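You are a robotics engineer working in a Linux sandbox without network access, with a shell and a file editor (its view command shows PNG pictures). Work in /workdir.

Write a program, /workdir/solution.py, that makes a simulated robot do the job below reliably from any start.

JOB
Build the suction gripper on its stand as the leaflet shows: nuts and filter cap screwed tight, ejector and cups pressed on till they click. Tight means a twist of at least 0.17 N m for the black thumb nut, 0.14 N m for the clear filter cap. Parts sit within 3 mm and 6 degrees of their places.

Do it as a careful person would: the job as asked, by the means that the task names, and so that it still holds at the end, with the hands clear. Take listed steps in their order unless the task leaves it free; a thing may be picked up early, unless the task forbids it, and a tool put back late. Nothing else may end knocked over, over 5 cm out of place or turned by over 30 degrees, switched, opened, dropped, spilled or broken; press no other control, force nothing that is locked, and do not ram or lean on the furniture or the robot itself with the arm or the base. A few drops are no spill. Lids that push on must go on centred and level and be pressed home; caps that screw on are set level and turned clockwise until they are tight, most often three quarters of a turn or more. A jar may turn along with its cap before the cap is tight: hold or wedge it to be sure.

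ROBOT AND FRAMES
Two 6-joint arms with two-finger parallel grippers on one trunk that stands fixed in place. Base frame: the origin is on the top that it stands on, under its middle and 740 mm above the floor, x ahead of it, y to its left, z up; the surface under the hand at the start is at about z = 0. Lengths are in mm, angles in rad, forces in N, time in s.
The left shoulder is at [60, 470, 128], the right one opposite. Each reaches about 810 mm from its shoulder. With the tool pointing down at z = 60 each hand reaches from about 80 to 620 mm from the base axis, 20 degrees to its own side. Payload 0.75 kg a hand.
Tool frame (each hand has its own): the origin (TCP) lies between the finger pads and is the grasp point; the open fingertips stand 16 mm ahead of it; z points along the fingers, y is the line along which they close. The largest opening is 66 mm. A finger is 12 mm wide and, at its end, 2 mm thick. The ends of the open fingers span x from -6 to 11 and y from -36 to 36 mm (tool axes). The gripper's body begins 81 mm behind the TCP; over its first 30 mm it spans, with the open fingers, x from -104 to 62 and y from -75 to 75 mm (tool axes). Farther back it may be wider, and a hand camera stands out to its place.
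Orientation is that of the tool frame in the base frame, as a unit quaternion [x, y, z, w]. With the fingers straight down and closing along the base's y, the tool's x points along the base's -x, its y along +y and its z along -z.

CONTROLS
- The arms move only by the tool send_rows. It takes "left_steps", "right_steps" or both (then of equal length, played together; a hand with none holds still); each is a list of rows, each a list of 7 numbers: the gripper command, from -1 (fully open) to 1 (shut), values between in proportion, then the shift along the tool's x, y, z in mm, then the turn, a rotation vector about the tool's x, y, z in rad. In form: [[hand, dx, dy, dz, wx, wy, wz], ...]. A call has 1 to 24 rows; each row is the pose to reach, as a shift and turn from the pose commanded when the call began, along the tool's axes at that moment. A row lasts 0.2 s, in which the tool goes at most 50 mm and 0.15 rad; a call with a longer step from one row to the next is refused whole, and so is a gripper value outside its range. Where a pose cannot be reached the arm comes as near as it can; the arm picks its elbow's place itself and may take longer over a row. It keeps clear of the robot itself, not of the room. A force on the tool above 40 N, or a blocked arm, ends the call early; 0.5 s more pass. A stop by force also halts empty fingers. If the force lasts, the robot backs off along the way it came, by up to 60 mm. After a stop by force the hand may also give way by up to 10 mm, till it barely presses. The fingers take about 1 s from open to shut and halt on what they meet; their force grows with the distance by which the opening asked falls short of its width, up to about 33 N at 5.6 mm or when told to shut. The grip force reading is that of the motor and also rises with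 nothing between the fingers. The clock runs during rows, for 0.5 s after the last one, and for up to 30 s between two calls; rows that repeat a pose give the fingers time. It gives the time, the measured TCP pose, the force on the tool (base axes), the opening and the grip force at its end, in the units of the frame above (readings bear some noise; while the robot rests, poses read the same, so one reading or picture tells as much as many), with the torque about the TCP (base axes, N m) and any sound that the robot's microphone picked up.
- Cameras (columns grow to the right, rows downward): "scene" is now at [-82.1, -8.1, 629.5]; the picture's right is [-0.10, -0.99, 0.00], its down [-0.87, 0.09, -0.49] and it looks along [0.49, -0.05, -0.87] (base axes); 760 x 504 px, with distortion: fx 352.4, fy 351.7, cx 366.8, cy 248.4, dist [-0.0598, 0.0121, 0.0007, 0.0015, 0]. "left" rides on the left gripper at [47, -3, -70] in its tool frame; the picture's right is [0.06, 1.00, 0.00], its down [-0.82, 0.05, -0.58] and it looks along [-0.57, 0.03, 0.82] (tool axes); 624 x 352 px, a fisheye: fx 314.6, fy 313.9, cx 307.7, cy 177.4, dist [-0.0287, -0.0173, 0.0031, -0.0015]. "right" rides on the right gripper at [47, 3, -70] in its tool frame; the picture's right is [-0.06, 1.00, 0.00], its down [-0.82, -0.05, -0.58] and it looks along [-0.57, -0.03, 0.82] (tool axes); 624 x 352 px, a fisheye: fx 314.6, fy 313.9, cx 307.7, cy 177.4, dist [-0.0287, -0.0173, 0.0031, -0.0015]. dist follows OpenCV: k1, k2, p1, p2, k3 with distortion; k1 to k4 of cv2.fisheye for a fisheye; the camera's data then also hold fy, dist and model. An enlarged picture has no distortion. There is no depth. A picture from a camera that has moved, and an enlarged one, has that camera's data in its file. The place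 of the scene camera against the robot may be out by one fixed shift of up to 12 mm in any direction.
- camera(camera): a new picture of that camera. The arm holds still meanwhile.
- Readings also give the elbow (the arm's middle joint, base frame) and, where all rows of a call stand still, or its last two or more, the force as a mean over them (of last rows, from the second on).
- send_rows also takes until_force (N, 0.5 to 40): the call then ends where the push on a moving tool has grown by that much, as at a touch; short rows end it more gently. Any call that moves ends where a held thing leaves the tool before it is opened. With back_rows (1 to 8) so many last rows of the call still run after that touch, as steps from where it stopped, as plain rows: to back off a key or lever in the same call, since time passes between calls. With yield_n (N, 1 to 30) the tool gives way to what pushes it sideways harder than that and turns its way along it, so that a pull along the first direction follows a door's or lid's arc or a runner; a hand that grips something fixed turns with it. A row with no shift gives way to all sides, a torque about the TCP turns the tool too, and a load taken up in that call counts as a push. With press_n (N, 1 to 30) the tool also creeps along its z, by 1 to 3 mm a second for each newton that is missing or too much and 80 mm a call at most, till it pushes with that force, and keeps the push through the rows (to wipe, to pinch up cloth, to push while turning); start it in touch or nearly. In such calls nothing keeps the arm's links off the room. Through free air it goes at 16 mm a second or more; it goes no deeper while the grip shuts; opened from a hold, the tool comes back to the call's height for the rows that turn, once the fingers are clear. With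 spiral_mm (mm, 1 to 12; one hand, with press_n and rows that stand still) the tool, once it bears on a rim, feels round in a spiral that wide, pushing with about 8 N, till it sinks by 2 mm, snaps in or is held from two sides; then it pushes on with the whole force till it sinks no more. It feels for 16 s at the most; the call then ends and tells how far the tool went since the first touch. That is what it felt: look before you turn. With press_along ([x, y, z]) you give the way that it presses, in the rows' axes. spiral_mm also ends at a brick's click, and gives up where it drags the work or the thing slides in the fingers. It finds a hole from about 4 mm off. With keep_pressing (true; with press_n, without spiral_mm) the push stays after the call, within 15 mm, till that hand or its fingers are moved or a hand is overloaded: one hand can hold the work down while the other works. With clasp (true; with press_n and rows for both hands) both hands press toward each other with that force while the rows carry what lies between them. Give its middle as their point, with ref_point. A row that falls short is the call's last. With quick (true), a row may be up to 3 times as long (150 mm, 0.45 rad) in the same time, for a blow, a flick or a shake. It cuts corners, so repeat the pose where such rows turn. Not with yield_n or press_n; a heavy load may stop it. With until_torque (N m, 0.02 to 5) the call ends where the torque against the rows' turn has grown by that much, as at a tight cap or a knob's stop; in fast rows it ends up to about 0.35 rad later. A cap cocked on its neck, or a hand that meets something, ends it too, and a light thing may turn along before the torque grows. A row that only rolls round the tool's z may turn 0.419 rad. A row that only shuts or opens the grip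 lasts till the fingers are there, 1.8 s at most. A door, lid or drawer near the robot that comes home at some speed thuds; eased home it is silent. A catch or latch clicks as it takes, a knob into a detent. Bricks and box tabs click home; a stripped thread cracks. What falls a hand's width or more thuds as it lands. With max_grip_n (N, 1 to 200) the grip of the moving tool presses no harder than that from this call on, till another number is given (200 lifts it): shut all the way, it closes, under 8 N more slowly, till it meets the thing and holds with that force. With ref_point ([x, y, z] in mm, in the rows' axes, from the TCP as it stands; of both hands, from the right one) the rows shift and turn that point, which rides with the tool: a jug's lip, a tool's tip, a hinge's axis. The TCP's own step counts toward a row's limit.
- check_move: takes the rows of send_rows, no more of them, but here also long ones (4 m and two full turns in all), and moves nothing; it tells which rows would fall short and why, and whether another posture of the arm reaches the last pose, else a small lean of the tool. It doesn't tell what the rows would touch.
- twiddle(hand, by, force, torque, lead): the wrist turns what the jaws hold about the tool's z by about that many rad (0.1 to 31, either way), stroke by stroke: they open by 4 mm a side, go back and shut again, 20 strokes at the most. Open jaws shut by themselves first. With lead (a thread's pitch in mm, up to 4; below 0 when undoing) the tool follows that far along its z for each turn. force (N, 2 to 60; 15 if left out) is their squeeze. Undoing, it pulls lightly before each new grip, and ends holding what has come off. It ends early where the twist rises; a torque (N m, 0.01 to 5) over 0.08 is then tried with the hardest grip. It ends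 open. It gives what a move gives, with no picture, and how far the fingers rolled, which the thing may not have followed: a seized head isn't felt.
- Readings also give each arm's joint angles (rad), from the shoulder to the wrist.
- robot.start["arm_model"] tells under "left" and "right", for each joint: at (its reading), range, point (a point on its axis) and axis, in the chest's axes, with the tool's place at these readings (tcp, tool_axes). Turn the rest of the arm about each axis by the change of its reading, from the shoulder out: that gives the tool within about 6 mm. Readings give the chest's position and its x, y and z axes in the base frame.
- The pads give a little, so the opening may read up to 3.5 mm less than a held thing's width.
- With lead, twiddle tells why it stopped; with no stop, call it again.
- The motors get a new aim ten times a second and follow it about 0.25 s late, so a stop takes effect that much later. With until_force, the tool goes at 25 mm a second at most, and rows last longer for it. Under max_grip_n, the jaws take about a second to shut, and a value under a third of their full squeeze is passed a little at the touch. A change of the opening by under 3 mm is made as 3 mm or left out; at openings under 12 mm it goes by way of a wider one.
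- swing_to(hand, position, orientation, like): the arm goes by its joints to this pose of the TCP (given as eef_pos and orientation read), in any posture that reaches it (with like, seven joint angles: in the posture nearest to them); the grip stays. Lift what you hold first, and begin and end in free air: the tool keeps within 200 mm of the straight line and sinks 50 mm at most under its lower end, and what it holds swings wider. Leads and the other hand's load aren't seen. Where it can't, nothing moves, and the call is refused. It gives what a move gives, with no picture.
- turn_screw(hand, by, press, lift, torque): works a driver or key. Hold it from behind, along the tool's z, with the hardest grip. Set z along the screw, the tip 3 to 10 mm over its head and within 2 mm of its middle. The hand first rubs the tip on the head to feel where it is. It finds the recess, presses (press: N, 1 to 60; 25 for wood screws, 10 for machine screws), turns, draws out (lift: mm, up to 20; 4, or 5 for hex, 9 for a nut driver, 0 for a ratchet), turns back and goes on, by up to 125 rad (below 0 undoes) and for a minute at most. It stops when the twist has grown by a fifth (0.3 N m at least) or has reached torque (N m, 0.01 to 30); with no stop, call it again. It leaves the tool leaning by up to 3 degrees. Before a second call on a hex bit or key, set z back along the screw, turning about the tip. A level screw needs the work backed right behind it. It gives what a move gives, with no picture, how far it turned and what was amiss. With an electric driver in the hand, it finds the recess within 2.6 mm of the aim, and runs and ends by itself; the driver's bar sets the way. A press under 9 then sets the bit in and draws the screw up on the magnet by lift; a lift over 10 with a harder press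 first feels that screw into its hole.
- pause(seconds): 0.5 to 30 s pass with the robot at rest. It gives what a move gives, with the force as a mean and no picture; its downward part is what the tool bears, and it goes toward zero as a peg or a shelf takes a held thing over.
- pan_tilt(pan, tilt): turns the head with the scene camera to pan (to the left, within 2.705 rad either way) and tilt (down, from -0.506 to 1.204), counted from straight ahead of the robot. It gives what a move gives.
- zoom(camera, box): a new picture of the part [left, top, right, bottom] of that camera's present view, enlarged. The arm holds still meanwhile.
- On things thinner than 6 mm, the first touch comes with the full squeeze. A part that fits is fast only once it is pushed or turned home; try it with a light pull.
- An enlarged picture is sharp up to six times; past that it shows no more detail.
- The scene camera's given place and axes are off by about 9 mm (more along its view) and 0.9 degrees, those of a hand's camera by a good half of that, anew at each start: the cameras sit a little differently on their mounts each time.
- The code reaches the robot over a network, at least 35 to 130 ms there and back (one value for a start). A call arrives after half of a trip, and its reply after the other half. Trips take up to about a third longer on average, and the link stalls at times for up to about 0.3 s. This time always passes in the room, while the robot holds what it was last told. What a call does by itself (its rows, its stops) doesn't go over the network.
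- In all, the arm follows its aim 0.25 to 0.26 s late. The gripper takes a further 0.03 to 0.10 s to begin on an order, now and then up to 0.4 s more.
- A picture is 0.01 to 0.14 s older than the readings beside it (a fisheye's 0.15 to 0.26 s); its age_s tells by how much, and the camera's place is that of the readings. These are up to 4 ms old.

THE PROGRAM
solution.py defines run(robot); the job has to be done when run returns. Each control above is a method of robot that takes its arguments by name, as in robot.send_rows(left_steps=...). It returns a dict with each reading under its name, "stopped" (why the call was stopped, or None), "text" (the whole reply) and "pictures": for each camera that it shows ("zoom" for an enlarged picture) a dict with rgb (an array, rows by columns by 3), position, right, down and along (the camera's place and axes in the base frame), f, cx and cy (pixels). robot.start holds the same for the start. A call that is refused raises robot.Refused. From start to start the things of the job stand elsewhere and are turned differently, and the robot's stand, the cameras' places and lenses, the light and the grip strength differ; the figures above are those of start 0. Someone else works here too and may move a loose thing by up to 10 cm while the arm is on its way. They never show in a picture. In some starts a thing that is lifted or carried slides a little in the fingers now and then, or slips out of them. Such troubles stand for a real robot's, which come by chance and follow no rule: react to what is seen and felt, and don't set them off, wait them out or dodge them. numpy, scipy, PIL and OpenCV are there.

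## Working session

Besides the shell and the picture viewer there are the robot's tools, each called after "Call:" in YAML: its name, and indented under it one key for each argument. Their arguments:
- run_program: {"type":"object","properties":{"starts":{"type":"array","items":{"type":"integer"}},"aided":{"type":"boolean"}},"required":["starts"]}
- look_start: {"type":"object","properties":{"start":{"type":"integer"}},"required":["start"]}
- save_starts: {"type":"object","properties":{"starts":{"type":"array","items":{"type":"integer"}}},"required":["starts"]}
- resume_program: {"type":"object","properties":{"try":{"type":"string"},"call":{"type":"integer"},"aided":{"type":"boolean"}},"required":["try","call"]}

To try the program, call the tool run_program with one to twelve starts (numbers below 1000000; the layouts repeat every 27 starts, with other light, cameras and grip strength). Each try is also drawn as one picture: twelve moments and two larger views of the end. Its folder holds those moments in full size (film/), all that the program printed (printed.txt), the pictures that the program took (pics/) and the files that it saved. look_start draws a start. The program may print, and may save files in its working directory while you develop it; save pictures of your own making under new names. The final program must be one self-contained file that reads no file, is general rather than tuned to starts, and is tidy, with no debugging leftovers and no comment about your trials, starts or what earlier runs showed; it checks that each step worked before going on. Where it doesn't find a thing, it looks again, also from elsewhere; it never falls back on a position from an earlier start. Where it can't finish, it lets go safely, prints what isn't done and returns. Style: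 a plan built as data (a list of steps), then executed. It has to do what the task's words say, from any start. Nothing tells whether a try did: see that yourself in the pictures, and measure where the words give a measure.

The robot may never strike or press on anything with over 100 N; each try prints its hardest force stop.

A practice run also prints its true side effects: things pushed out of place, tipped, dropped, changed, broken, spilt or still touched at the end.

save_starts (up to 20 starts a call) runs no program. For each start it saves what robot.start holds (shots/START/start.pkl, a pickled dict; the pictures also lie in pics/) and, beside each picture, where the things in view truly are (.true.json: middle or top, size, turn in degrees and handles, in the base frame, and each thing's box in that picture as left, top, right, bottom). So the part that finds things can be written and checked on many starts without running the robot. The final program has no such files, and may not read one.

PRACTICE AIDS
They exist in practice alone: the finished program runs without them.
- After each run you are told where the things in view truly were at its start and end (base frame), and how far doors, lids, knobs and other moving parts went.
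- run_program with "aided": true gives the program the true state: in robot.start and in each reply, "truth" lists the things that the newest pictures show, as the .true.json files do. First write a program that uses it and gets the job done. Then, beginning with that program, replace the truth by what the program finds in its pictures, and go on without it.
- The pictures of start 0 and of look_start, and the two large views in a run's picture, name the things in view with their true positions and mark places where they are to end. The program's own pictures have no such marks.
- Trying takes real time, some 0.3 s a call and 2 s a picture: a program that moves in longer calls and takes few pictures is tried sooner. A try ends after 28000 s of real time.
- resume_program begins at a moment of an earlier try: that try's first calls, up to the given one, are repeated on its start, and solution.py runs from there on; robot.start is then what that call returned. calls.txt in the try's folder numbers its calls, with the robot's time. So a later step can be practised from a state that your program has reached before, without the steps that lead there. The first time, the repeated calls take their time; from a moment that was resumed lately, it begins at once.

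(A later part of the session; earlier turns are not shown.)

```bash
cd /workdir; cat src/35_things.py src/40_arm.py src/dev.py
```

```text
# ---------------------------------------------------------------- kinds of things, and finding them

ROUND = 24
FAIR_SCORE, GOOD_SCORE = 0.45, 0.58


class Kind:
    """A kind of thing: its shape, the patch of paint that gives it away, and the ways it rests on a level top."""

    def __init__(self, name, shape, paint, patch, mark, count=1, rests=(np.eye(3),), rare=(), folds=1, lift=0):
        self.name, self.shape, self.count, self.folds, self.lift = name, shape, count, folds, lift
        self.paint, self.patch, self.mark = paint, np.array(patch), np.array(mark, float)
        self.small = shape.radius < 50
        self.rests, self.rare = ([self.resting(turn) for turn in turns] for turns in (rests, rare))

    def resting(self, turn):
        """The pose with this turn that has its lowest point at z = 0 and its middle over the origin."""
        middle = turn @ self.shape.middle
        return frame(turn, (-middle[0], -middle[1], -(self.shape.skin @ turn[2]).min()))

    def turned(self, rest, step):
        """The rest in all the headings that can be told apart."""
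        folds = self.folds if abs(rest[2, 2]) > 0.99 else 1
        return [frame(rot_z(yaw * DEGREE)) @ rest for yaw in np.arange(0, 360 / folds, step)]


def tipped(*degrees):
    return [rot_x(angle * DEGREE) for angle in degrees]


KINDS = {kind.name: kind for kind in (
    Kind("leaflet", LEAFLET, "light", (420, 40), (0, 20, 0)),
    Kind("manifold", MANIFOLD, "blue", (242, 62), (0, 0, 12)),
    Kind("stand", STAND, "grey", (215, 94), (0, 0, 7)),
    Kind("wide tray", WIDE_TRAY, "pink", (192, 98), (0, 0, 10)),
    Kind("long tray", LONG_TRAY, "pink", (242, 66), (0, 0, 8)),
    Kind("keeper", KEEPER, "light", (148, 52), (0, 0, 8), folds=2, lift=12),
    Kind("ejector", EJECTOR, "yellow", (14, 14), (0, 9.7, 47), 1,
         [rot_y(np.pi / 2), rot_y(-np.pi / 2), np.eye(3)], tipped(90, -90)),
    Kind("cup", CUP, "red", (20, 20), (0, 0, 15), 4, tipped(0, 88, 180), tipped(60, 120), ROUND),
    Kind("plunger", PLUNGER, "yellow", (14, 14), (0, 0, 15), 4, tipped(0), tipped(30, 55, 78, 98), ROUND),
    Kind("cap", CAP, "grey", (32, 32), (0, 0, 20), 1, tipped(0), tipped(92, 180), ROUND),
    Kind("nut", NUT, "dark", (20, 20), (0, 0, 10), 2, tipped(0, 90, 180), tipped(45), ROUND),
    Kind("filter", FILTER, "light", (14, 14), (0, 0, 17), 1, tipped(0), tipped(90), ROUND))}


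class Thing(Body):
    def __init__(self, kind, pose):
        super().__init__(kind.shape, pose)
        self.kind, self.score, self.fitted = kind, 0.0, False


class Relief:
    """The height of what stands on the bench, cell by cell."""

    CELL, CORNER, SIZE = 2.0, np.array([-260.0, -760.0]), (540, 760)

    def __init__(self, bodies):
        heights = np.zeros(self.SIZE, np.float32)
        for body in bodies:
            skin = body.skin
            np.maximum.at(heights, self.cells(skin), skin[:, 2].astype(np.float32))
        self.widened = {0: cv2.morphologyEx(heights, cv2.MORPH_CLOSE, np.ones((3, 3), np.uint8))}

    def cells(self, points):
        cells = ((points[..., :2] - self.CORNER) / self.CELL + 0.5).astype(int)
        return tuple(np.clip(cells[..., k], 0, size - 1) for k, size in enumerate(self.SIZE))

    def at(self, points, margin=0):
        """The greatest height within the margin of each point; a margin below 0 gives the least."""
        if margin not in self.widened:
            size = 2 * round(abs(margin) / self.CELL) + 1
            disc = cv2.getStructuringElement(cv2.MORPH_ELLIPSE, (size, size))
            self.widened[margin] = (cv2.dilate if margin > 0 else cv2.erode)(self.widened[0], disc)
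        return self.widened[margin][self.cells(np.asarray(points, float))]


def level_grid(middle, reach, cell):
    marks = np.arange(-reach, reach + cell / 2, cell)
    return np.stack(np.meshgrid(marks + middle[0], marks + middle[1], middle[2:], indexing="ij"), -1)[:, :, 0]


def patches(view, kind, middle, reach):
    """Where the picture shows a patch of the kind's paint and size: points and headings, the clearest first."""
    cell = 2.0 if kind.small else 4.0
    grid = level_grid((*middle[:2], kind.mark[2] + kind.lift), reach, cell)
    pixels = view.project(grid)
    paint = view.sample(view.paint(kind.paint), pixels) * view.holds(pixels)
    inner, outer = (tuple(((kind.patch[::-1] + rim) / cell / 2).astype(int) * 2 + 1) for rim in (-2, 6 * cell))
    share, size, found = np.prod(inner) / np.prod(outer), len(grid), []
    for yaw in (0,) if kind.small else range(0, 180, 3):
        turning = cv2.getRotationMatrix2D(((size - 1) / 2,) * 2, -yaw, 1)
        turned = cv2.warpAffine(paint, turning, (size, size))
        inside = cv2.blur(turned, inner)
        contrast = inside - 0.85 * (cv2.blur(turned, outer) - share * inside) / (1 - share)
        peaks = (contrast > 0.22) & (contrast >= cv2.dilate(contrast, np.ones((9, 9))))
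        for row, column in np.argwhere(peaks):
            point = grid[size // 2, size // 2] + rot_z(yaw * DEGREE) @ (grid[row, column] - grid[size // 2, size // 2])
            found.append((contrast[row, column], point, yaw * DEGREE))
    return [(point, yaw) for _, point, yaw in sorted(found, key=lambda entry: -entry[0])]


def score(view, body, others):
    return float(agreement(view, [body], np.eye(4)[None], max(1.0, 0.5 * view.scale(body.middle)), others)[0])


class Bench:
    """Everything known about the bench and what stands on it."""

    def __init__(self):
        self.fixtures = [Body(ARM_BASE, shift(*shoulder[:2])) for shoulder in SHOULDERS.values()]
        self.fixtures.append(Body(MAST, np.eye(4)))
        self.things, self.outline = [], None

    def bodies(self, without=()):
        return [body for body in self.fixtures + self.things if body not in without]

    def named(self, name):
        return [thing for thing in self.things if thing.kind.name == name]

    def trace(self, view):
        """Take the outline of the bench top from a picture of all of it."""
        grid = level_grid((300, 0, 0), 760, 4)
        pixels = view.project(grid)
        green = (view.sample(view.paint("bench"), pixels) > 0.6) & view.holds(pixels)
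        green = cv2.morphologyEx(green.astype(np.uint8), cv2.MORPH_OPEN, np.ones((7, 7), np.uint8))
        _, labels, sizes, _ = cv2.connectedComponentsWithStats(green)
        self.outline = ConvexHull(grid[labels == 1 + sizes[1:, cv2.CC_STAT_AREA].argmax()][:, :2]).equations

    def inset(self, points):
        """How far points lie inside the bench's outline."""
        return -(np.asarray(points)[..., :2] @ self.outline[:, :2].T + self.outline[:, 2]).max(-1)

    def candidates(self, view, kind, known, middle=(280, 0), reach=680, rare=False):
        """Things of this kind that the picture may show among the known bodies, each with its score."""
        slabs = [body for body in known if isinstance(body, Thing) and not body.kind.small]
        ground = Relief(slabs)
        tops = {round(body.pose[2, 3] + solid.corners[:, 2].max()) for body in slabs
                for solid in body.shape.solids if isinstance(solid, Prism)}
        levels = sorted(top for top in tops | {0} if top < 70) if kind.small else [kind.lift]
        screens = [body for body in (*known, *view.covers) if body not in slabs or body.kind.name == "leaflet"]
        found, tried, wanted = [], [], kind.count - sum(body in known for body in self.named(kind.name))
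        for point, yaw in patches(view, kind, middle, reach):
            if len(tried) > (24 if kind.small else 8) or sum(thing.score > GOOD_SCORE for thing in found) >= wanted:
                break
            if (self.inset(point) < 3 or any(norm(point - other) < 0.6 * kind.patch[1] for other in tried)
                    or any(view.behind(point[None], body, 40 * kind.small)[0] for body in screens)):
                continue
            tried.append(point)
            near = [body for body in known if norm(body.middle - point) < body.shape.radius + kind.shape.radius + 90]
            guesses = []
            for rest, level in itertools.product(kind.rare if rare else kind.rests, levels):
                mark = view.on_level(view.project(point), level + apply(rest, kind.mark)[2])
                if kind.small and not ground.at(mark, -14) - 2 < level < ground.at(mark, 14) + 2:
                    continue
                turns = kind.turned(rest, 300 / kind.shape.radius) if kind.small else [frame(rot_z(yaw + a)) for a in (0, np.pi)]
                poses = [shift(*(mark - apply(turn, kind.mark))) @ turn for turn in turns]
                guesses.append(self.best_guess(view, kind, poses, near))
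                guesses[-1].score -= self.misfit(guesses[-1], ground) / 2
            guesses = [guess for guess in sorted(guesses, key=lambda guess: -guess.score)[:4] if guess.score > 0.27]
            for thing in guesses:
                lean = 8 if rare else 0.05
                fit([view], [thing], {thing: tied(thing, (4, 4, 0.05 + rare, lean, lean, 10))}, near, (7, 4, 2))
                thing.score = score(view, thing, near) - 0.05 * rare - self.misfit(thing, ground)
            if guesses:
                found.append(max(guesses, key=lambda guess: guess.score))
                screens += [found[-1]] * (found[-1].score > GOOD_SCORE)
        return found

    @staticmethod
    def best_guess(view, kind, poses, near):
        scale, step = view.scale(poses[0][:3, 3]), 2.0 if kind.small else 3.0
        moves, best = shifts(8 * step, step), Thing(kind, poses[0])
        for pose in poses:
            scores = agreement(view, [Body(kind.shape, pose)], moves, 0.6 * step * scale, near)
            if scores.max() > best.score:
                best.pose, best.score = moves[scores.argmax()] @ pose, scores.max()
        return best

    @staticmethod
    def misfit(thing, ground):
        """A penalty for sinking into what is known, or for floating beside it."""
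        skin = thing.skin
        sunk = (ground.at(skin, -2) - skin[:, 2]).max()
        afloat = skin[:, 2].min() - ground.at(thing.middle, 4) if thing.kind.small else 0
        return float(np.clip(max(sunk, afloat) - 2.5, 0, 6) * 0.04)

    def add_best(self, view, candidates):
        """Take in the best candidates that don't overlap what is there, up to each kind's count."""
        for thing in sorted(candidates, key=lambda candidate: -candidate.score):
            if thing.score > FAIR_SCORE and len(self.named(thing.kind.name)) < thing.kind.count:
                if not any(overlap(view, thing, other) for other in self.things if other.kind.small == thing.kind.small):
                    self.things.append(thing)

    def missing(self, small):
        return [kind for kind in KINDS.values() if kind.small == small and len(self.named(kind.name)) < kind.count]


def overlap(view, thing, other):
    """Whether the picture shows the thing's mark, or most of it, in the same place as the other."""
    shared = view.behind(apply(thing.pose, np.vstack([thing.kind.mark, thing.shape.dots])), other, 80)
    return shared[0] or shared.mean() > 0.5
# ---------------------------------------------------------------- arms

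UPPER_ARM, UPPER_ARM_BEND = np.hypot(59.55, 300), np.arctan2(59.55, 300)
FOREARM, WRIST_TO_TCP = 300.0, 199.75
WIDEST = 66.0
SHOULDERS = {"left": np.array([60.0, 470.0, 128.0]), "right": np.array([60.0, -470.0, 128.0])}
READING_SIGNS = {"left": np.array([-1, 1, 1, -1, 1, -1]), "right": np.ones(6)}
JOINTS_LOW = np.array([-2.9, -1.6, 0.3, -2.2, 0.25, -2.9])
JOINTS_HIGH = np.array([2.9, 1.12, 2.8, 2.2, 2.08, 2.9])
LAG_LOW = np.array([-10, -32, -26, -10, -12, -13]) / 1000
LAG_HIGH = np.array([10, 14, 14, 10, 12, 13]) / 1000
SLACK = np.array([19, 42, 35, 16, 14, 18]) / 1000
FINGERS_DOWN = np.diag([-1.0, 1.0, -1.0])


def arm_layout(shoulder, joints):
    """Tool poses, elbows and wrists for rows of joint angles."""
    waist, upper, lower = joints[:, :1], joints[:, 1:2] + UPPER_ARM_BEND, joints[:, 1:2] + joints[:, 2:3]
    outward = np.c_[np.cos(waist), np.sin(waist), 0 * waist]
    elbows = shoulder + UPPER_ARM * (np.sin(upper) * outward + np.cos(upper) * UP)
    wrists = elbows + FOREARM * (np.sin(lower) * outward + np.cos(lower) * UP)
    turns = Rotation.from_euler("ZY", np.c_[waist, lower - np.pi / 2]) * Rotation.from_euler("XYX", joints[:, 3:])
    poses = np.tile(np.eye(4), (len(joints), 1, 1))
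    poses[:, :3, :3] = turns.as_matrix() @ rot_y(np.pi / 2)
    poses[:, :3, 3] = wrists + WRIST_TO_TCP * poses[:, :3, 2]
    return poses, elbows, wrists


def arm_angles(shoulder, poses):
    """Joint angles, elbow up, for rows of tool poses; a pose out of reach gives a straight elbow."""
    x, y, z = (poses[:, :3, 3] - WRIST_TO_TCP * poses[:, :3, 2] - shoulder).T
    span, lean, waist = np.sqrt(x * x + y * y + z * z), np.arctan2(np.hypot(x, y), z), np.arctan2(y, x)
    upper, lower = (np.arccos(np.clip((a * a + span * span - b * b) / (2 * a * span), -1, 1))
                    for a, b in ((UPPER_ARM, FOREARM), (FOREARM, UPPER_ARM)))
    forearm = Rotation.from_euler("ZY", np.c_[waist, lean + lower - np.pi / 2]).as_matrix()
    m = forearm.transpose(0, 2, 1) @ poses[:, :3, :3] @ rot_y(-np.pi / 2)
    return np.c_[waist, lean - upper - UPPER_ARM_BEND, upper + lower + UPPER_ARM_BEND,
                 np.arctan2(m[:, 1, 0], -m[:, 2, 0]), np.arccos(np.clip(m[:, 0, 0], -1, 1)),
                 np.arctan2(m[:, 0, 1], m[:, 0, 2])]


def in_range(joints):
    return ((joints > JOINTS_LOW) & (joints < JOINTS_HIGH)).all(-1)


class Arm:
    """One arm: its readings, its commanded joints, and what the cameras have taught about its errors."""

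    def __init__(self, robot, name):
        self.robot, self.name, self.shoulder = robot, name, SHOULDERS[name]
        self.read(robot.start)
        self.aim, self.grip = self.joints, -1.0
        self.lens = robot.start["pictures"][name]
        self.stated_mount = inverse(self.stated(self.joints)) @ camera_pose(self.lens)
        self.mount = self.stated_mount
        self.errors = np.zeros(14)
        self.doubt = np.diag(np.array([0.035, 0.015, 0.015, 0.06, 0.06, 0.06, 0.003, 0.003,
                                       1.0, 1.0, 1.0, 0.008, 0.008, 0.008]) ** 2)
        self.fix = np.eye(4)
        self.part, self.hold = None, None

    def read(self, reply):
        joints = np.delete(reply[self.name + "_joint angles"], 2) * READING_SIGNS[self.name]
        self.read_pose(frame(self.stated(joints)[:3, :3], reply[self.name + "_eef_pos"]))
        self.opening = reply[self.name + "_grip_width"]

    def read_pose(self, pose):
        self.joints = arm_angles(self.shoulder, pose[None])[0]

    def stated(self, joints):
        """The tool pose as the robot states it."""
        return arm_layout(self.shoulder, joints[None])[0][0]

    @staticmethod
    def bending(joints, errors):
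        """True minus read joint angles: fixed offsets, and a sag that grows with the reach."""
        reach = np.sin(joints[:, 1:2] + UPPER_ARM_BEND) + np.sin(joints[:, 1:2] + joints[:, 2:3]) - 1.4
        return errors[:6] + reach * np.r_[0, errors[6:8], 0, 0, 0]

    def layout(self, joints, errors=None):
        """True tool poses, elbows and wrists for rows of read joint angles."""
        errors = self.errors if errors is None else errors
        poses, elbows, wrists = arm_layout(self.shoulder, joints + self.bending(joints, errors))
        return self.fix @ poses @ nudged(np.eye(4), errors[8:]), elbows, wrists

    def pose(self, joints=None):
        return self.layout((self.joints if joints is None else joints)[None])[0][0]

    def solve(self, poses):
        """The joint readings at which the tool truly stands at these poses."""
        flanges = inverse(self.fix) @ np.reshape(poses, (-1, 4, 4)) @ inverse(nudged(np.eye(4), self.errors[8:]))
        joints = arm_angles(self.shoulder, flanges)
        return (joints - self.bending(joints, self.errors)).reshape(np.shape(poses)[:-2] + (6,))

    def camera_doubt(self):
        """How the camera's pose depends on the errors, and its covariance along its own axes."""
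        nudges = self.errors + 1e-5 * np.eye(len(self.errors))
        camera = self.pose() @ self.mount
        slopes = np.array([offset(self.layout(self.joints[None], e)[0][0] @ self.mount, camera) for e in nudges]).T
        slopes /= 1e-5
        play = 3.0 if self.part else 1.0
        return slopes, slopes @ self.doubt @ slopes.T + np.linalg.inv(stiffness([1.0] * 3 + [0.25] * 3)) * play

    def learn(self, camera, information):
        """Take in where a picture has shown the camera to be."""
        self.fix = np.eye(4)
        slopes, spread = self.camera_doubt()
        gain = self.doubt @ slopes.T @ np.linalg.inv(spread)
        if self.part is None:
            self.errors = self.errors + gain @ offset(camera, self.pose() @ self.mount)
            self.doubt = self.doubt - gain @ (spread - np.linalg.inv(information)) @ gain.T
        self.fix = camera @ inverse(self.pose() @ self.mount)

    def call(self, control, **arguments):
        reply = getattr(self.robot, control)(**arguments)
        self.read(reply)
        return reply

    def follow(self, path, **options):
        """Command these joint angles row by row. Returns the last reply."""
        for first in range(0, len(path), 24):
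            stretch = np.array(path[first:first + 24])
            origin = self.stated(self.aim)
            rows = [[self.grip, *offset(pose, origin).tolist()] for pose in arm_layout(self.shoulder, stretch)[0]]
            reply = self.call("send_rows", **{self.name + "_steps": rows}, **options)
            self.aim = self.joints + np.clip(stretch[-1] - self.joints, LAG_LOW, LAG_HIGH)
            if reply["stopped"]:
                self.aim = self.joints
                break
        return reply

    def sweep(self, corners, pace):
        """Rows along straight stretches in joint space that ease in and out; pace is in mm a row."""
        corners = np.array([self.aim, *corners])
        fine = np.vstack([np.linspace(a, b, 40, endpoint=False) for a, b in zip(corners, corners[1:])] + [corners[-1]])
        poses = arm_layout(self.shoulder, fine)[0]
        turns = Rotation.from_matrix(poses[1:, :3, :3] @ poses[:-1, :3, :3].transpose(0, 2, 1)).magnitude()
        lengths = np.max([np.linalg.norm(np.diff(poses[:, :3, 3], axis=0), axis=1) / pace, turns / 0.14], 0)
        way = np.r_[0, np.cumsum(lengths + 1e-9)]
        count = int(way[-1]) + 2
        steps = np.minimum(np.minimum(np.arange(count) + 1, np.arange(count, 0, -1)) / 2, 1)
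        marks = np.cumsum(steps) / steps.sum() * way[-1]
        return list(np.array([np.interp(marks, way, column) for column in fine.T]).T)

    def line(self, start, end):
        """Joint angles along a straight line between two true poses."""
        move = gap(end, start)
        shares = np.linspace(0, 1, int(norm(move[:3]) / 15) + 2)[1:]
        return self.solve([frame(rot(move[3:] * s) @ start[:3, :3], start[:3, 3] + move[:3] * s) for s in shares])

    def set_opening(self, width, **options):
        self.grip = float(np.clip(1 - 2 * width / WIDEST, -1, 1))
        return self.follow([self.aim] * 2, **options)
# ---- development harness
import pickle as _pickle, time as _time, traceback as _tb
cv2.setNumThreads(1)
np.set_printoptions(linewidth=220, suppress=True, precision=2)
class Recorder:
    def __init__(s, robot):
        s._r = robot; s.start = robot.start; s.Refused = robot.Refused; s.n = 0; s.t = 0
        s._f = open('rec.pkl', 'wb'); _pickle.dump(robot.start, s._f)
    def __getattr__(s, name):
        def call(**kw):
            s.n += 1
            r = getattr(s._r, name)(**kw); s.t = r.get('time', s.t)
            d = dict(r); d['pictures'] = {k: {a: b for a, b in v.items() if a != 'rgb'} for k, v in r['pictures'].items()}
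            _pickle.dump((s.n, name, kw, d), s._f); s._f.flush()
            if r.get('stopped'): note('STOPPED', name, r['stopped'])
            return r
        return call
_DEV = {}
def note(*a):
    if 'log' not in _DEV: _DEV['log'] = open('log.txt', 'w')
    R = _DEV.get('robot')
    print('[%d %.0fs c%.0f]' % (R.n, R.t, _time.process_time()) if R else '', *[('%.2f' % x if isinstance(x, float) else x) for x in a], file=_DEV['log'], flush=True)
def show(*a, **k): pass
def deg6(g): return np.asarray(g) * [1, 1, 1, 57.3, 57.3, 57.3]
_run = run
def run(robot):
    _DEV['robot'] = R = Recorder(robot)
    try: _run(R)
    except Exception: note(_tb.format_exc()); raise
```

```bash
cd /workdir; cat solution.py | tail -120; echo ------; cat tools/lib.py tools/rec.py; echo -----; cat tools/f1.py; echo -----; cat tools/g2.py; ls exp
```

```text
        """True minus read joint angles: fixed offsets, and a sag that grows with the reach."""
        reach = np.sin(joints[:, 1:2] + UPPER_ARM_BEND) + np.sin(joints[:, 1:2] + joints[:, 2:3]) - 1.4
        return errors[:6] + reach * np.r_[0, errors[6:8], 0, 0, 0]

    def layout(self, joints, errors=None):
        """True tool poses, elbows and wrists for rows of read joint angles."""
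        errors = self.errors if errors is None else errors
        poses, elbows, wrists = arm_layout(self.shoulder, joints + self.bending(joints, errors))
        return self.fix @ poses @ nudged(np.eye(4), errors[8:]), elbows, wrists

    def pose(self, joints=None):
        return self.layout((self.joints if joints is None else joints)[None])[0][0]

    def solve(self, poses):
        """The joint readings at which the tool truly stands at these poses."""
        flanges = inverse(self.fix) @ np.reshape(poses, (-1, 4, 4)) @ inverse(nudged(np.eye(4), self.errors[8:]))
        joints = arm_angles(self.shoulder, flanges)
        return (joints - self.bending(joints, self.errors)).reshape(np.shape(poses)[:-2] + (6,))

    def camera_doubt(self):
        """How the camera's pose depends on the errors, and its covariance along its own axes."""
        nudges = self.errors + 1e-5 * np.eye(len(self.errors))
        camera = self.pose() @ self.mount
        slopes = np.array([offset(self.layout(self.joints[None], e)[0][0] @ self.mount, camera) for e in nudges]).T
        slopes /= 1e-5
        play = 3.0 if self.part else 1.0
        return slopes, slopes @ self.doubt @ slopes.T + np.linalg.inv(stiffness([0.7] * 3 + [0.2] * 3)) * play

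    def learn(self, camera, information):
        """Take in where a picture has shown the camera to be."""
        self.fix = np.eye(4)
        slopes, spread = self.camera_doubt()
        gain = self.doubt @ slopes.T @ np.linalg.inv(spread)
        if self.part is None:
            self.errors = self.errors + gain @ offset(camera, self.pose() @ self.mount)
            self.doubt = self.doubt - gain @ (spread - np.linalg.inv(information)) @ gain.T
        self.fix = camera @ inverse(self.pose() @ self.mount)

    def call(self, control, **arguments):
        reply = getattr(self.robot, control)(**arguments)
        self.read(reply)
        return reply

    def follow(self, path, **options):
        """Command these joint angles row by row. Returns the last reply."""
        for first in range(0, len(path), 24):
            stretch = np.array(path[first:first + 24])
            origin = self.stated(self.aim)
            rows = [[self.grip, *offset(pose, origin).tolist()] for pose in arm_layout(self.shoulder, stretch)[0]]
            reply = self.call("send_rows", **{self.name + "_steps": rows}, **options)
            self.aim = self.joints + np.clip(stretch[-1] - self.joints, LAG_LOW, LAG_HIGH)
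            if reply["stopped"]:
                self.aim = self.joints
                break
        return reply

    def sweep(self, corners, pace):
        """Rows along straight stretches in joint space that ease in and out; pace is in mm a row."""
        corners = np.array([self.aim, *corners])
        fine = np.vstack([np.linspace(a, b, 40, endpoint=False) for a, b in zip(corners, corners[1:])] + [corners[-1]])
        poses = arm_layout(self.shoulder, fine)[0]
        turns = Rotation.from_matrix(poses[1:, :3, :3] @ poses[:-1, :3, :3].transpose(0, 2, 1)).magnitude()
        lengths = np.max([np.linalg.norm(np.diff(poses[:, :3, 3], axis=0), axis=1) / pace, turns / 0.14], 0)
        way = np.r_[0, np.cumsum(lengths + 1e-9)]
        count = int(way[-1]) + 2
        steps = np.minimum(np.minimum(np.arange(count) + 1, np.arange(count, 0, -1)) / 2, 1)
        marks = np.cumsum(steps) / steps.sum() * way[-1]
        return list(np.array([np.interp(marks, way, column) for column in fine.T]).T)

    def line(self, start, end):
        """Joint angles along a straight line between two true poses."""
        move = gap(end, start)
        shares = np.linspace(0, 1, int(norm(move[:3]) / 15) + 2)[1:]
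        return self.solve([frame(rot(move[3:] * s) @ start[:3, :3], start[:3, 3] + move[:3] * s) for s in shares])

    def set_opening(self, width, **options):
        self.grip = float(np.clip(1 - 2 * width / WIDEST, -1, 1))
        return self.follow([self.aim] * 2, **options)
def run(robot):
    arms={n:Arm(robot,n) for n in SHOULDERS}
    for a,y in((arms['left'],430),(arms['right'],-400)):
        p=a.pose(); up=frame(p[:3,:3],[p[0,3],p[1,3],max(p[2,3],250)])
        a.follow(a.sweep([a.solve(up),a.solve(frame(FINGERS_DOWN,(380,y,250)))],40)+[a.solve(frame(FINGERS_DOWN,(380,y,250)))]); a.set_opening(66)
    robot.pan_tilt(pan=0,tilt=1.15); robot.camera(camera='scene'); robot.zoom(camera='scene',box=[0,0,760,504])
    for r in range(4):
        for c in range(4): robot.zoom(camera='scene',box=[40+c*150,40+r*103,40+c*150+230,40+r*103+153])
    for a,P in((arms['left'],[(250,250,130,0),(250,120,140,-60),(250,60,140,-120)]),(arms['right'],[(250,-300,130,0),(250,-120,140,60),(230,-60,130,120)])):
        for x,y,z,w in P:
            q=a.solve(frame(rot_z(w*DEGREE)@FINGERS_DOWN,(x,y,z))); a.follow(a.sweep([q],40)+[q]*2)
            robot.zoom(camera=a.name,box=[60,0,564,352]); robot.zoom(camera=a.name,box=[132,0,492,352])
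        q=a.solve(frame(FINGERS_DOWN,(380,430 if a.name=='left' else -400,250))); a.follow(a.sweep([q],40))
# ---- development harness
import pickle as _pickle, time as _time, traceback as _tb
cv2.setNumThreads(1)
np.set_printoptions(linewidth=220, suppress=True, precision=2)
class Recorder:
    def __init__(s, robot):
        s._r = robot; s.start = robot.start; s.Refused = robot.Refused; s.n = 0; s.t = 0
        s._f = open('rec.pkl', 'wb'); _pickle.dump(robot.start, s._f)
    def __getattr__(s, name):
        def call(**kw):
            s.n += 1
            r = getattr(s._r, name)(**kw); s.t = r.get('time', s.t)
            d = dict(r); d['pictures'] = {k: {a: b for a, b in v.items() if a != 'rgb'} for k, v in r['pictures'].items()}
            _pickle.dump((s.n, name, kw, d), s._f); s._f.flush()
            if r.get('stopped'): note('STOPPED', name, r['stopped'])
            return r
        return call
_DEV = {}
def note(*a):
    if 'log' not in _DEV: _DEV['log'] = open('log.txt', 'w')
    R = _DEV.get('robot')
    print('[%d %.0fs c%.0f]' % (R.n, R.t, _time.process_time()) if R else '', *[('%.2f' % x if isinstance(x, float) else x) for x in a], file=_DEV['log'], flush=True)
def show(*a, **k): pass
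def deg6(g): return np.asarray(g) * [1, 1, 1, 57.3, 57.3, 57.3]
_run = run
def run(robot):
    _DEV['robot'] = R = Recorder(robot)
    try: _run(R)
    except Exception: note(_tb.format_exc()); raise
------
import glob, pickle, sys, os, time
_upto=os.environ.get('UPTO','99')
for _f in sorted(glob.glob('/workdir/src/[0-9][0-9]_*.py')):
    if os.path.basename(_f)[:2]<=_upto: exec(compile(open(_f).read(),_f,'exec'))
np.set_printoptions(linewidth=200,suppress=True,precision=2)
def load_pics(run):
    L=pickle.load(open(f'/workdir/runs/{run}/log.pkl','rb'))
    out={}
    for e in L:
        if e['tag']=='pic':
            e['path']=f'/workdir/runs/{run}/'+e['file']; out[int(e['file'][1:4])]=e
    return out
def campose(m):
    return frame(Rotation.from_matrix(np.c_[m['right'],m['down'],m['along']]).as_matrix(),m['position'])
def mkview(e,**kw):
    p=dict(e['meta']); p['rgb']=cv2.imread(e['path'])[:,:,::-1]
    v=View(p,campose(p),**kw); v.e=e; return v
def overlay(view,bodies,others=(),k=1,gain=1.0):
    im=np.clip(view.rgb[:,:,::-1]*gain,0,255).astype(np.uint8).copy()
    if k!=1: im=cv2.resize(im,None,fx=k,fy=k,interpolation=cv2.INTER_CUBIC)
    for b in bodies:
        P,uv,n,pt=view.edges(b,(*bodies,*others))
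        if not len(P): continue
        pl,st=view.steps_across(uv,n,3); ok=((np.abs(pl)<1.2)&(st>0)).any(1)
        for u,o in zip(uv,ok): cv2.circle(im,tuple((((u+0.5)*k-0.5)*16).astype(int)),20,(0,255,0) if o else (255,0,255),-1,cv2.LINE_AA,4)
    return im
def montage(ims,cols,path='/tmp/a.png',w=None):
    if w: ims=[cv2.resize(i,(w,int(i.shape[0]*w/i.shape[1])),interpolation=cv2.INTER_AREA) for i in ims]
    h=max(i.shape[0] for i in ims); w=max(i.shape[1] for i in ims)
    M=np.zeros((h*((len(ims)+cols-1)//cols),w*cols,3),np.uint8)
    for k,i in enumerate(ims): M[h*(k//cols):h*(k//cols)+i.shape[0],w*(k%cols):w*(k%cols)+i.shape[1]]=i
    cv2.imwrite(path,M)
# loads a run's records, with pictures
import pickle, glob, json, os, cv2, numpy as np
def load_run(run, rgb=True):
    d=f'/workdir/runs/{run}'; f=open(d+'/rec.pkl','rb'); start=pickle.load(f); calls=[]
    while True:
        try: calls.append(pickle.load(f))
        except Exception: break
    files=sorted(x for x in glob.glob(d+'/pics/*.png') if not os.path.basename(x).startswith('000'))
    k=0
    for n,name,kw,r in calls:
        for key,p in r['pictures'].items():
            if k<len(files):
                p['file']=files[k]
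                if rgb: p['rgb']=cv2.imread(files[k])[:,:,::-1]
            k+=1
    return start,calls
def truth(s):
    t=[]
    for c in ('scene','left','right'): t+=json.load(open(f'/workdir/shots/{s%27}/pics/000_{c}.true.json'))['things']
    return list({(x['name'],tuple(x['centre'])):x for x in t}.values())
-----
exec(open('/workdir/tools/lib.py').read()); exec(open('/workdir/tools/rec.py').read())
NAMES={'blue manifold':'manifold','keeper plate':'keeper','white filter':'filter','brass plunger':'plunger','black thumb nut':'nut','clear filter cap':'cap','vacuum ejector':'ejector','red suction cup':'cup','fittings holder':'long tray','plunger holder':'wide tray','leaflet':'leaflet'}
def survey(s,verbose=False):
    p=pickle.load(open(f'/tmp/mos{s}.pkl','rb')); v=View(p,camera_pose(p))
    col=np.median(v.sample(v.rgb,v.project(level_grid((200,0,0),300,10))).reshape(-1,3),0)
    v=View(p,camera_pose(p),BENCH_COLOUR/col); B=Bench(); t=time.process_time(); p0=v.pose.copy()
    sc,H=locate(v,B.fixtures[:2],v,stiffness((11,11,14,.7,.7,.7))); B.trace(v)
    for k in B.missing(False):
        c=B.candidates(v,k,B.bodies()); B.add_best(v,c)
        if verbose: print(k.name,[(round(x.score,2),x.middle.round()) for x in c],time.process_time()-t)
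    big=[b for b in B.things if b.kind.name!='leaflet']
    for reaches in((6,4,2),(4,2)):
        H=fit([v],big+B.fixtures[:2],{v:stiffness((12,12,12,1,1,1))}|{b:tied(b,(20,20,.05,.02,.02,3)) for b in big},reaches=reaches)
    B.trace(v)
    print(s,'cam',gap(v.pose,p0)*[1,1,1,57,57,57],'%.2f'%sc,'%.1fs'%(time.process_time()-t))
    for rare in(False,True):
        c=[x for k in B.missing(True) for x in B.candidates(v,k,B.bodies(),rare=rare)]
        if verbose:
            for x in sorted(c,key=lambda x:(x.kind.name,-x.score)): print('   ',x.kind.name,round(x.score,2),x.middle.round(),round(np.degrees(np.arccos(np.clip(x.pose[2,2],-1,1)))))
        B.add_best(v,c)
    out=[]
    for tr in truth(s):
        if tr['name'] not in NAMES: continue
        c=B.named(NAMES[tr['name']])
        if not c: out.append('MISSING '+tr['name']); continue
        x=min(c,key=lambda x:norm(x.middle-tr['centre'])); e=x.middle-tr['centre']; tilt=np.degrees(np.arccos(np.clip(x.pose[2,2],-1,1)))
        out.append('%s %.2f (%.0f %.0f %.0f)%s'%(x.kind.name[:4],x.score,*e,' TILT %d/%d'%(tilt,tr['tilt']) if abs(tilt-tr['tilt'])>10 else ''))
    print('   ',' | '.join(out),'%.1fs'%(time.process_time()-t))
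    return v,B
if __name__=='__main__':
    ims=[]
    for s in map(int,sys.argv[2:]):
        v,B=survey(s,sys.argv[1]=='v'); pickle.dump((v.pose,[(t.kind.name,t.pose) for t in B.things],B.outline),open(f'/tmp/sv{s}.pkl','wb'))
        a=v.project(np.array([[600,450,0],[-60,-560,0],[560,-560,0.]])).clip(0); ims.append(overlay(v,B.bodies())[int(a[0,1]):int(a[1,1]),max(0,int(a[0,0])-300):int(a[2,0]+300)])
    montage(ims[:4],1 if len(ims)==1 else 2,w=1900 if len(ims)==1 else 980)
-----
exec(open('/workdir/tools/lib.py').read()); exec(open('/workdir/tools/rec.py').read())
class Fake:
    def __init__(s,start): s.start=start
ims=[]
for s in map(int,sys.argv[1:]):
    st,C=load_run(f'013_start{s}'); Z=[c[3]['pictures']['zoom'] for c in C if c[1]=='zoom']
    T=[Thing(KINDS[n],q) for n,q in pickle.load(open(f'/tmp/sv{s}.pkl','rb'))[1]]; big=[t for t in T if not t.kind.small and t.kind.name!='leaflet']
    for h,ids in(('left',(17,19,21)),('right',(23,25,27))):
        a=Arm(Fake(st),h); t0=time.process_time(); hs=hand_shape(66)
        v=View(Z[ids[0]],a.stated_mount); col=np.median(v.rgb[20:250].reshape(-1,3),0)
        x=np.log(v.rgb[:300:3,::3].reshape(-1,3)+6); x=x[(x[:,1]-.6*x[:,0]-.4*x[:,2]>0.04)&(x[:,2]-x[:,0]<0.35)&(x[:,1]>4.2)]; bal=BENCH_COLOUR/(np.exp(np.median(x,0))-6)
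        v=View(Z[ids[0]],a.stated_mount,bal); sc,H=locate(v,[Body(hs,np.eye(4))],v,stiffness((4.5,4.5,4.5,.5,.5,.5))); a.mount=v.pose
        print(s,h,'mount %.2f'%sc,gap(a.mount,a.stated_mount)*[1,1,1,57,57,57],bal,end='\n     ')
        for i in ids:
            a.read_pose(camera_pose(Z[i])@inverse(a.stated_mount)); a.fix=np.eye(4); p=a.pose()
            v=View(Z[i],p@a.mount,bal); v.covers=[Body(hs,p)]
            sc,H=locate(v,big,v,np.linalg.inv(a.camera_doubt()[1]),T,big)
            g=gap(v.pose@inverse(a.mount),p); a.learn(v.pose,H); print('%.2f'%sc,'%.1fmm %.1fdeg'%(norm(g[:3]),norm(g[3:])*57),end=' | ')
            if sc<0.45: v.covers=[Body(hs,a.pose())]; ims.append(overlay(v,T))
        print((a.errors[:6]*1000).round(),'%.1fs'%(time.process_time()-t0))
if ims: montage(ims[:8],4,w=490)
base0.py
e1.py
e2.py
e3.py
e4.py
e5.py
e6.py
e7.py
e8.py
e9.py
```

View /workdir/start0/pics/000_scene.png

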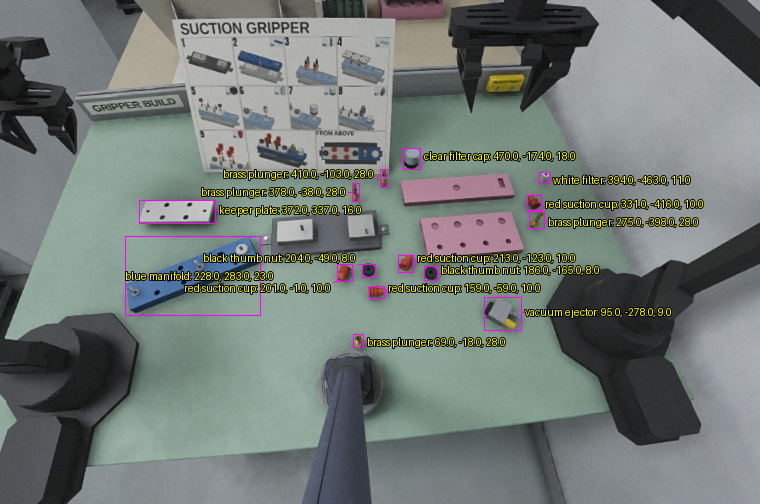

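```bash
cd /workdir; ls pics | head -50; python3 - <<'E'
import json
for c in ('scene',):
    t=json.load(open(f'shots/0/pics/000_{c}.true.json'))
    print(t.keys())
    for x in t['things']: print(x)
    for k in t:
        if k!='things': print(k,t[k])
E
ls runs/013_start0 runs/013_start0/pics | head -60; cat runs/013_start0/calls.txt | head -20
```

```text
dict_keys(['time_s', 'things'])
{'name': 'blue manifold', 'centre': [228.0, 283.0, 23.0], 'size': [242.0, 56.0, 46.0], 'yaw': -70.0, 'tilt': 0, 'foot_top_z': [0.0, 46.0], 'box': [125, 236, 260, 315]}
{'name': 'keeper plate', 'centre': [372.0, 337.0, 16.0], 'size': [148.0, 52.0, 8.0], 'yaw': -95.0, 'tilt': 0, 'foot_top_z': [12.0, 20.0], 'box': [139, 200, 215, 223]}
{'name': 'white filter', 'centre': [394.0, -463.0, 11.0], 'size': [14.0, 14.0, 22.0], 'yaw': 176.0, 'tilt': 0, 'foot_top_z': [0.0, 22.0], 'box': [539, 172, 549, 183]}
{'name': 'brass plunger', 'centre': [378.0, -38.0, 28.0], 'size': [16.0, 16.0, 55.0], 'yaw': 132.0, 'tilt': 0, 'foot_top_z': [0.0, 55.0], 'box': [352, 183, 359, 201]}
{'name': 'brass plunger', 'centre': [69.0, -18.0, 28.0], 'size': [16.0, 16.0, 55.0], 'yaw': -166.0, 'tilt': 0, 'foot_top_z': [0.0, 55.0], 'box': [353, 334, 363, 347]}
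{'name': 'brass plunger', 'centre': [410.0, -103.0, 28.0], 'size': [16.0, 16.0, 55.0], 'yaw': -139.0, 'tilt': 0, 'foot_top_z': [0.0, 55.0], 'box': [380, 169, 387, 187]}
{'name': 'brass plunger', 'centre': [275.0, -398.0, 28.0], 'size': [16.0, 16.0, 55.0], 'yaw': -137.0, 'tilt': 0, 'foot_top_z': [0.0, 55.0], 'box': [529, 211, 544, 228]}
{'name': 'black thumb nut', 'centre': [186.0, -165.0, 8.0], 'size': [24.0, 24.0, 15.0], 'yaw': 23.0, 'tilt': 0, 'foot_top_z': [0.0, 15.0], 'box': [424, 266, 437, 280]}
{'name': 'black thumb nut', 'centre': [204.0, -49.0, 8.0], 'size': [24.0, 24.0, 15.0], 'yaw': 32.0, 'tilt': 0, 'foot_top_z': [0.0, 15.0], 'box': [362, 264, 375, 277]}
{'name': 'clear filter cap', 'centre': [470.0, -174.0, 18.0], 'size': [33.0, 33.0, 36.0], 'yaw': 10.0, 'tilt': 0, 'foot_top_z': [0.0, 36.0], 'box': [403, 148, 420, 169]}
{'name': 'vacuum ejector', 'centre': [95.0, -278.0, 9.0], 'size': [18.0, 40.0, 56.0], 'yaw': -141.0, 'tilt': 90, 'foot_top_z': [0.0, 18.0], 'box': [484, 297, 521, 330]}
{'name': 'red suction cup', 'centre': [201.0, -1.0, 10.0], 'size': [22.0, 22.0, 27.0], 'yaw': 153.0, 'tilt': 88, 'foot_top_z': [-1.0, 22.0], 'box': [337, 264, 352, 281]}
{'name': 'red suction cup', 'centre': [331.0, -416.0, 10.0], 'size': [22.0, 22.0, 27.0], 'yaw': 6.0, 'tilt': 88, 'foot_top_z': [-1.0, 22.0], 'box': [527, 195, 541, 210]}
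{'name': 'red suction cup', 'centre': [213.0, -123.0, 10.0], 'size': [22.0, 22.0, 27.0], 'yaw': -35.0, 'tilt': 88, 'foot_top_z': [-1.0, 22.0], 'box': [398, 255, 413, 272]}
{'name': 'red suction cup', 'centre': [159.0, -59.0, 10.0], 'size': [22.0, 22.0, 27.0], 'yaw': -91.0, 'tilt': 88, 'foot_top_z': [-1.0, 22.0], 'box': [369, 286, 384, 298]}
{'name': 'keeper rest', 'centre': [372.0, 337.0, 6.0], 'size': [120.0, 34.0, 12.0], 'yaw': -95.0, 'tilt': 0, 'foot_top_z': [0.0, 12.0]}
time_s 0.0
runs/013_start0:
calls.txt
film
film.png
pics
printed.txt
rec.pkl
solution.py

runs/013_start0/pics:
000_left.json
000_left.png
000_right.json
000_right.png
000_scene.json
000_scene.png
007_scene.json
007_scene.png
008_zoom.json
008_zoom.png
009_zoom.json
009_zoom.png
010_zoom.json
010_zoom.png
011_zoom.json
011_zoom.png
012_zoom.json
012_zoom.png
013_zoom.json
013_zoom.png
014_zoom.json
014_zoom.png
015_zoom.json
015_zoom.png
016_zoom.json
016_zoom.png
017_zoom.json
017_zoom.png
018_zoom.json
018_zoom.png
019_zoom.json
019_zoom.png
020_zoom.json
020_zoom.png
021_zoom.json
021_zoom.png
022_zoom.json
022_zoom.png
023_zoom.json
023_zoom.png
024_zoom.json
024_zoom.png
026_zoom.json
026_zoom.png
027_zoom.json
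027_zoom.png
030_zoom.json
030_zoom.png
031_zoom.json
031_zoom.png
1 1.6 s send_rows
2 2.5 s send_rows
3 4.7 s send_rows
4 5.6 s send_rows
5 6.8 s pan_tilt
6 6.8 s camera
7 6.9 s zoom
8 7.0 s zoom
9 7.0 s zoom
10 7.1 s zoom
11 7.2 s zoom
12 7.2 s zoom
13 7.3 s zoom
14 7.4 s zoom
15 7.5 s zoom
16 7.5 s zoom
17 7.6 s zoom
18 7.7 s zoom
19 7.7 s zoom
20 7.8 s zoom
```

```bash
cd /workdir; python3 - <<'E'
import pickle,cv2
p=pickle.load(open('/tmp/mos0.pkl','rb'))
im=p['rgb'][:,:,::-1]; print(im.shape)
cv2.imwrite('/tmp/a.png',im)
E
ls runs/00[1-9]*/ | head -80; ls /tmp/*.png | head -50
```

```text
(1544, 2276, 3)
runs/001_start0/:
calls.txt
film
film.png
pics
printed.txt
solution.py

runs/003_start0/:
calls.txt
film
film.png
pics
printed.txt
solution.py

runs/004_start0/:
calls.txt
film
film.png
pics
printed.txt
solution.py

runs/004_start4/:
calls.txt
film
film.png
pics
printed.txt
solution.py

runs/004_start5/:
calls.txt
film
film.png
pics
printed.txt
solution.py

runs/005_start0/:
calls.txt
film
film.png
log.pkl
pics
printed.txt
solution.py

runs/005_start4/:
calls.txt
film
film.png
log.pkl
pics
printed.txt
solution.py

runs/006_start0/:
calls.txt
film
film.png
log.pkl
pics
printed.txt
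solution.py

runs/007_start0/:
calls.txt
film
film.png
log.pkl
p000.png
p001.png
p002.png
p003.png
p004.png
p005.png
p006.png
p007.png
/tmp/a.png
/tmp/b.png
/tmp/m0.png
/tmp/m1.png
```

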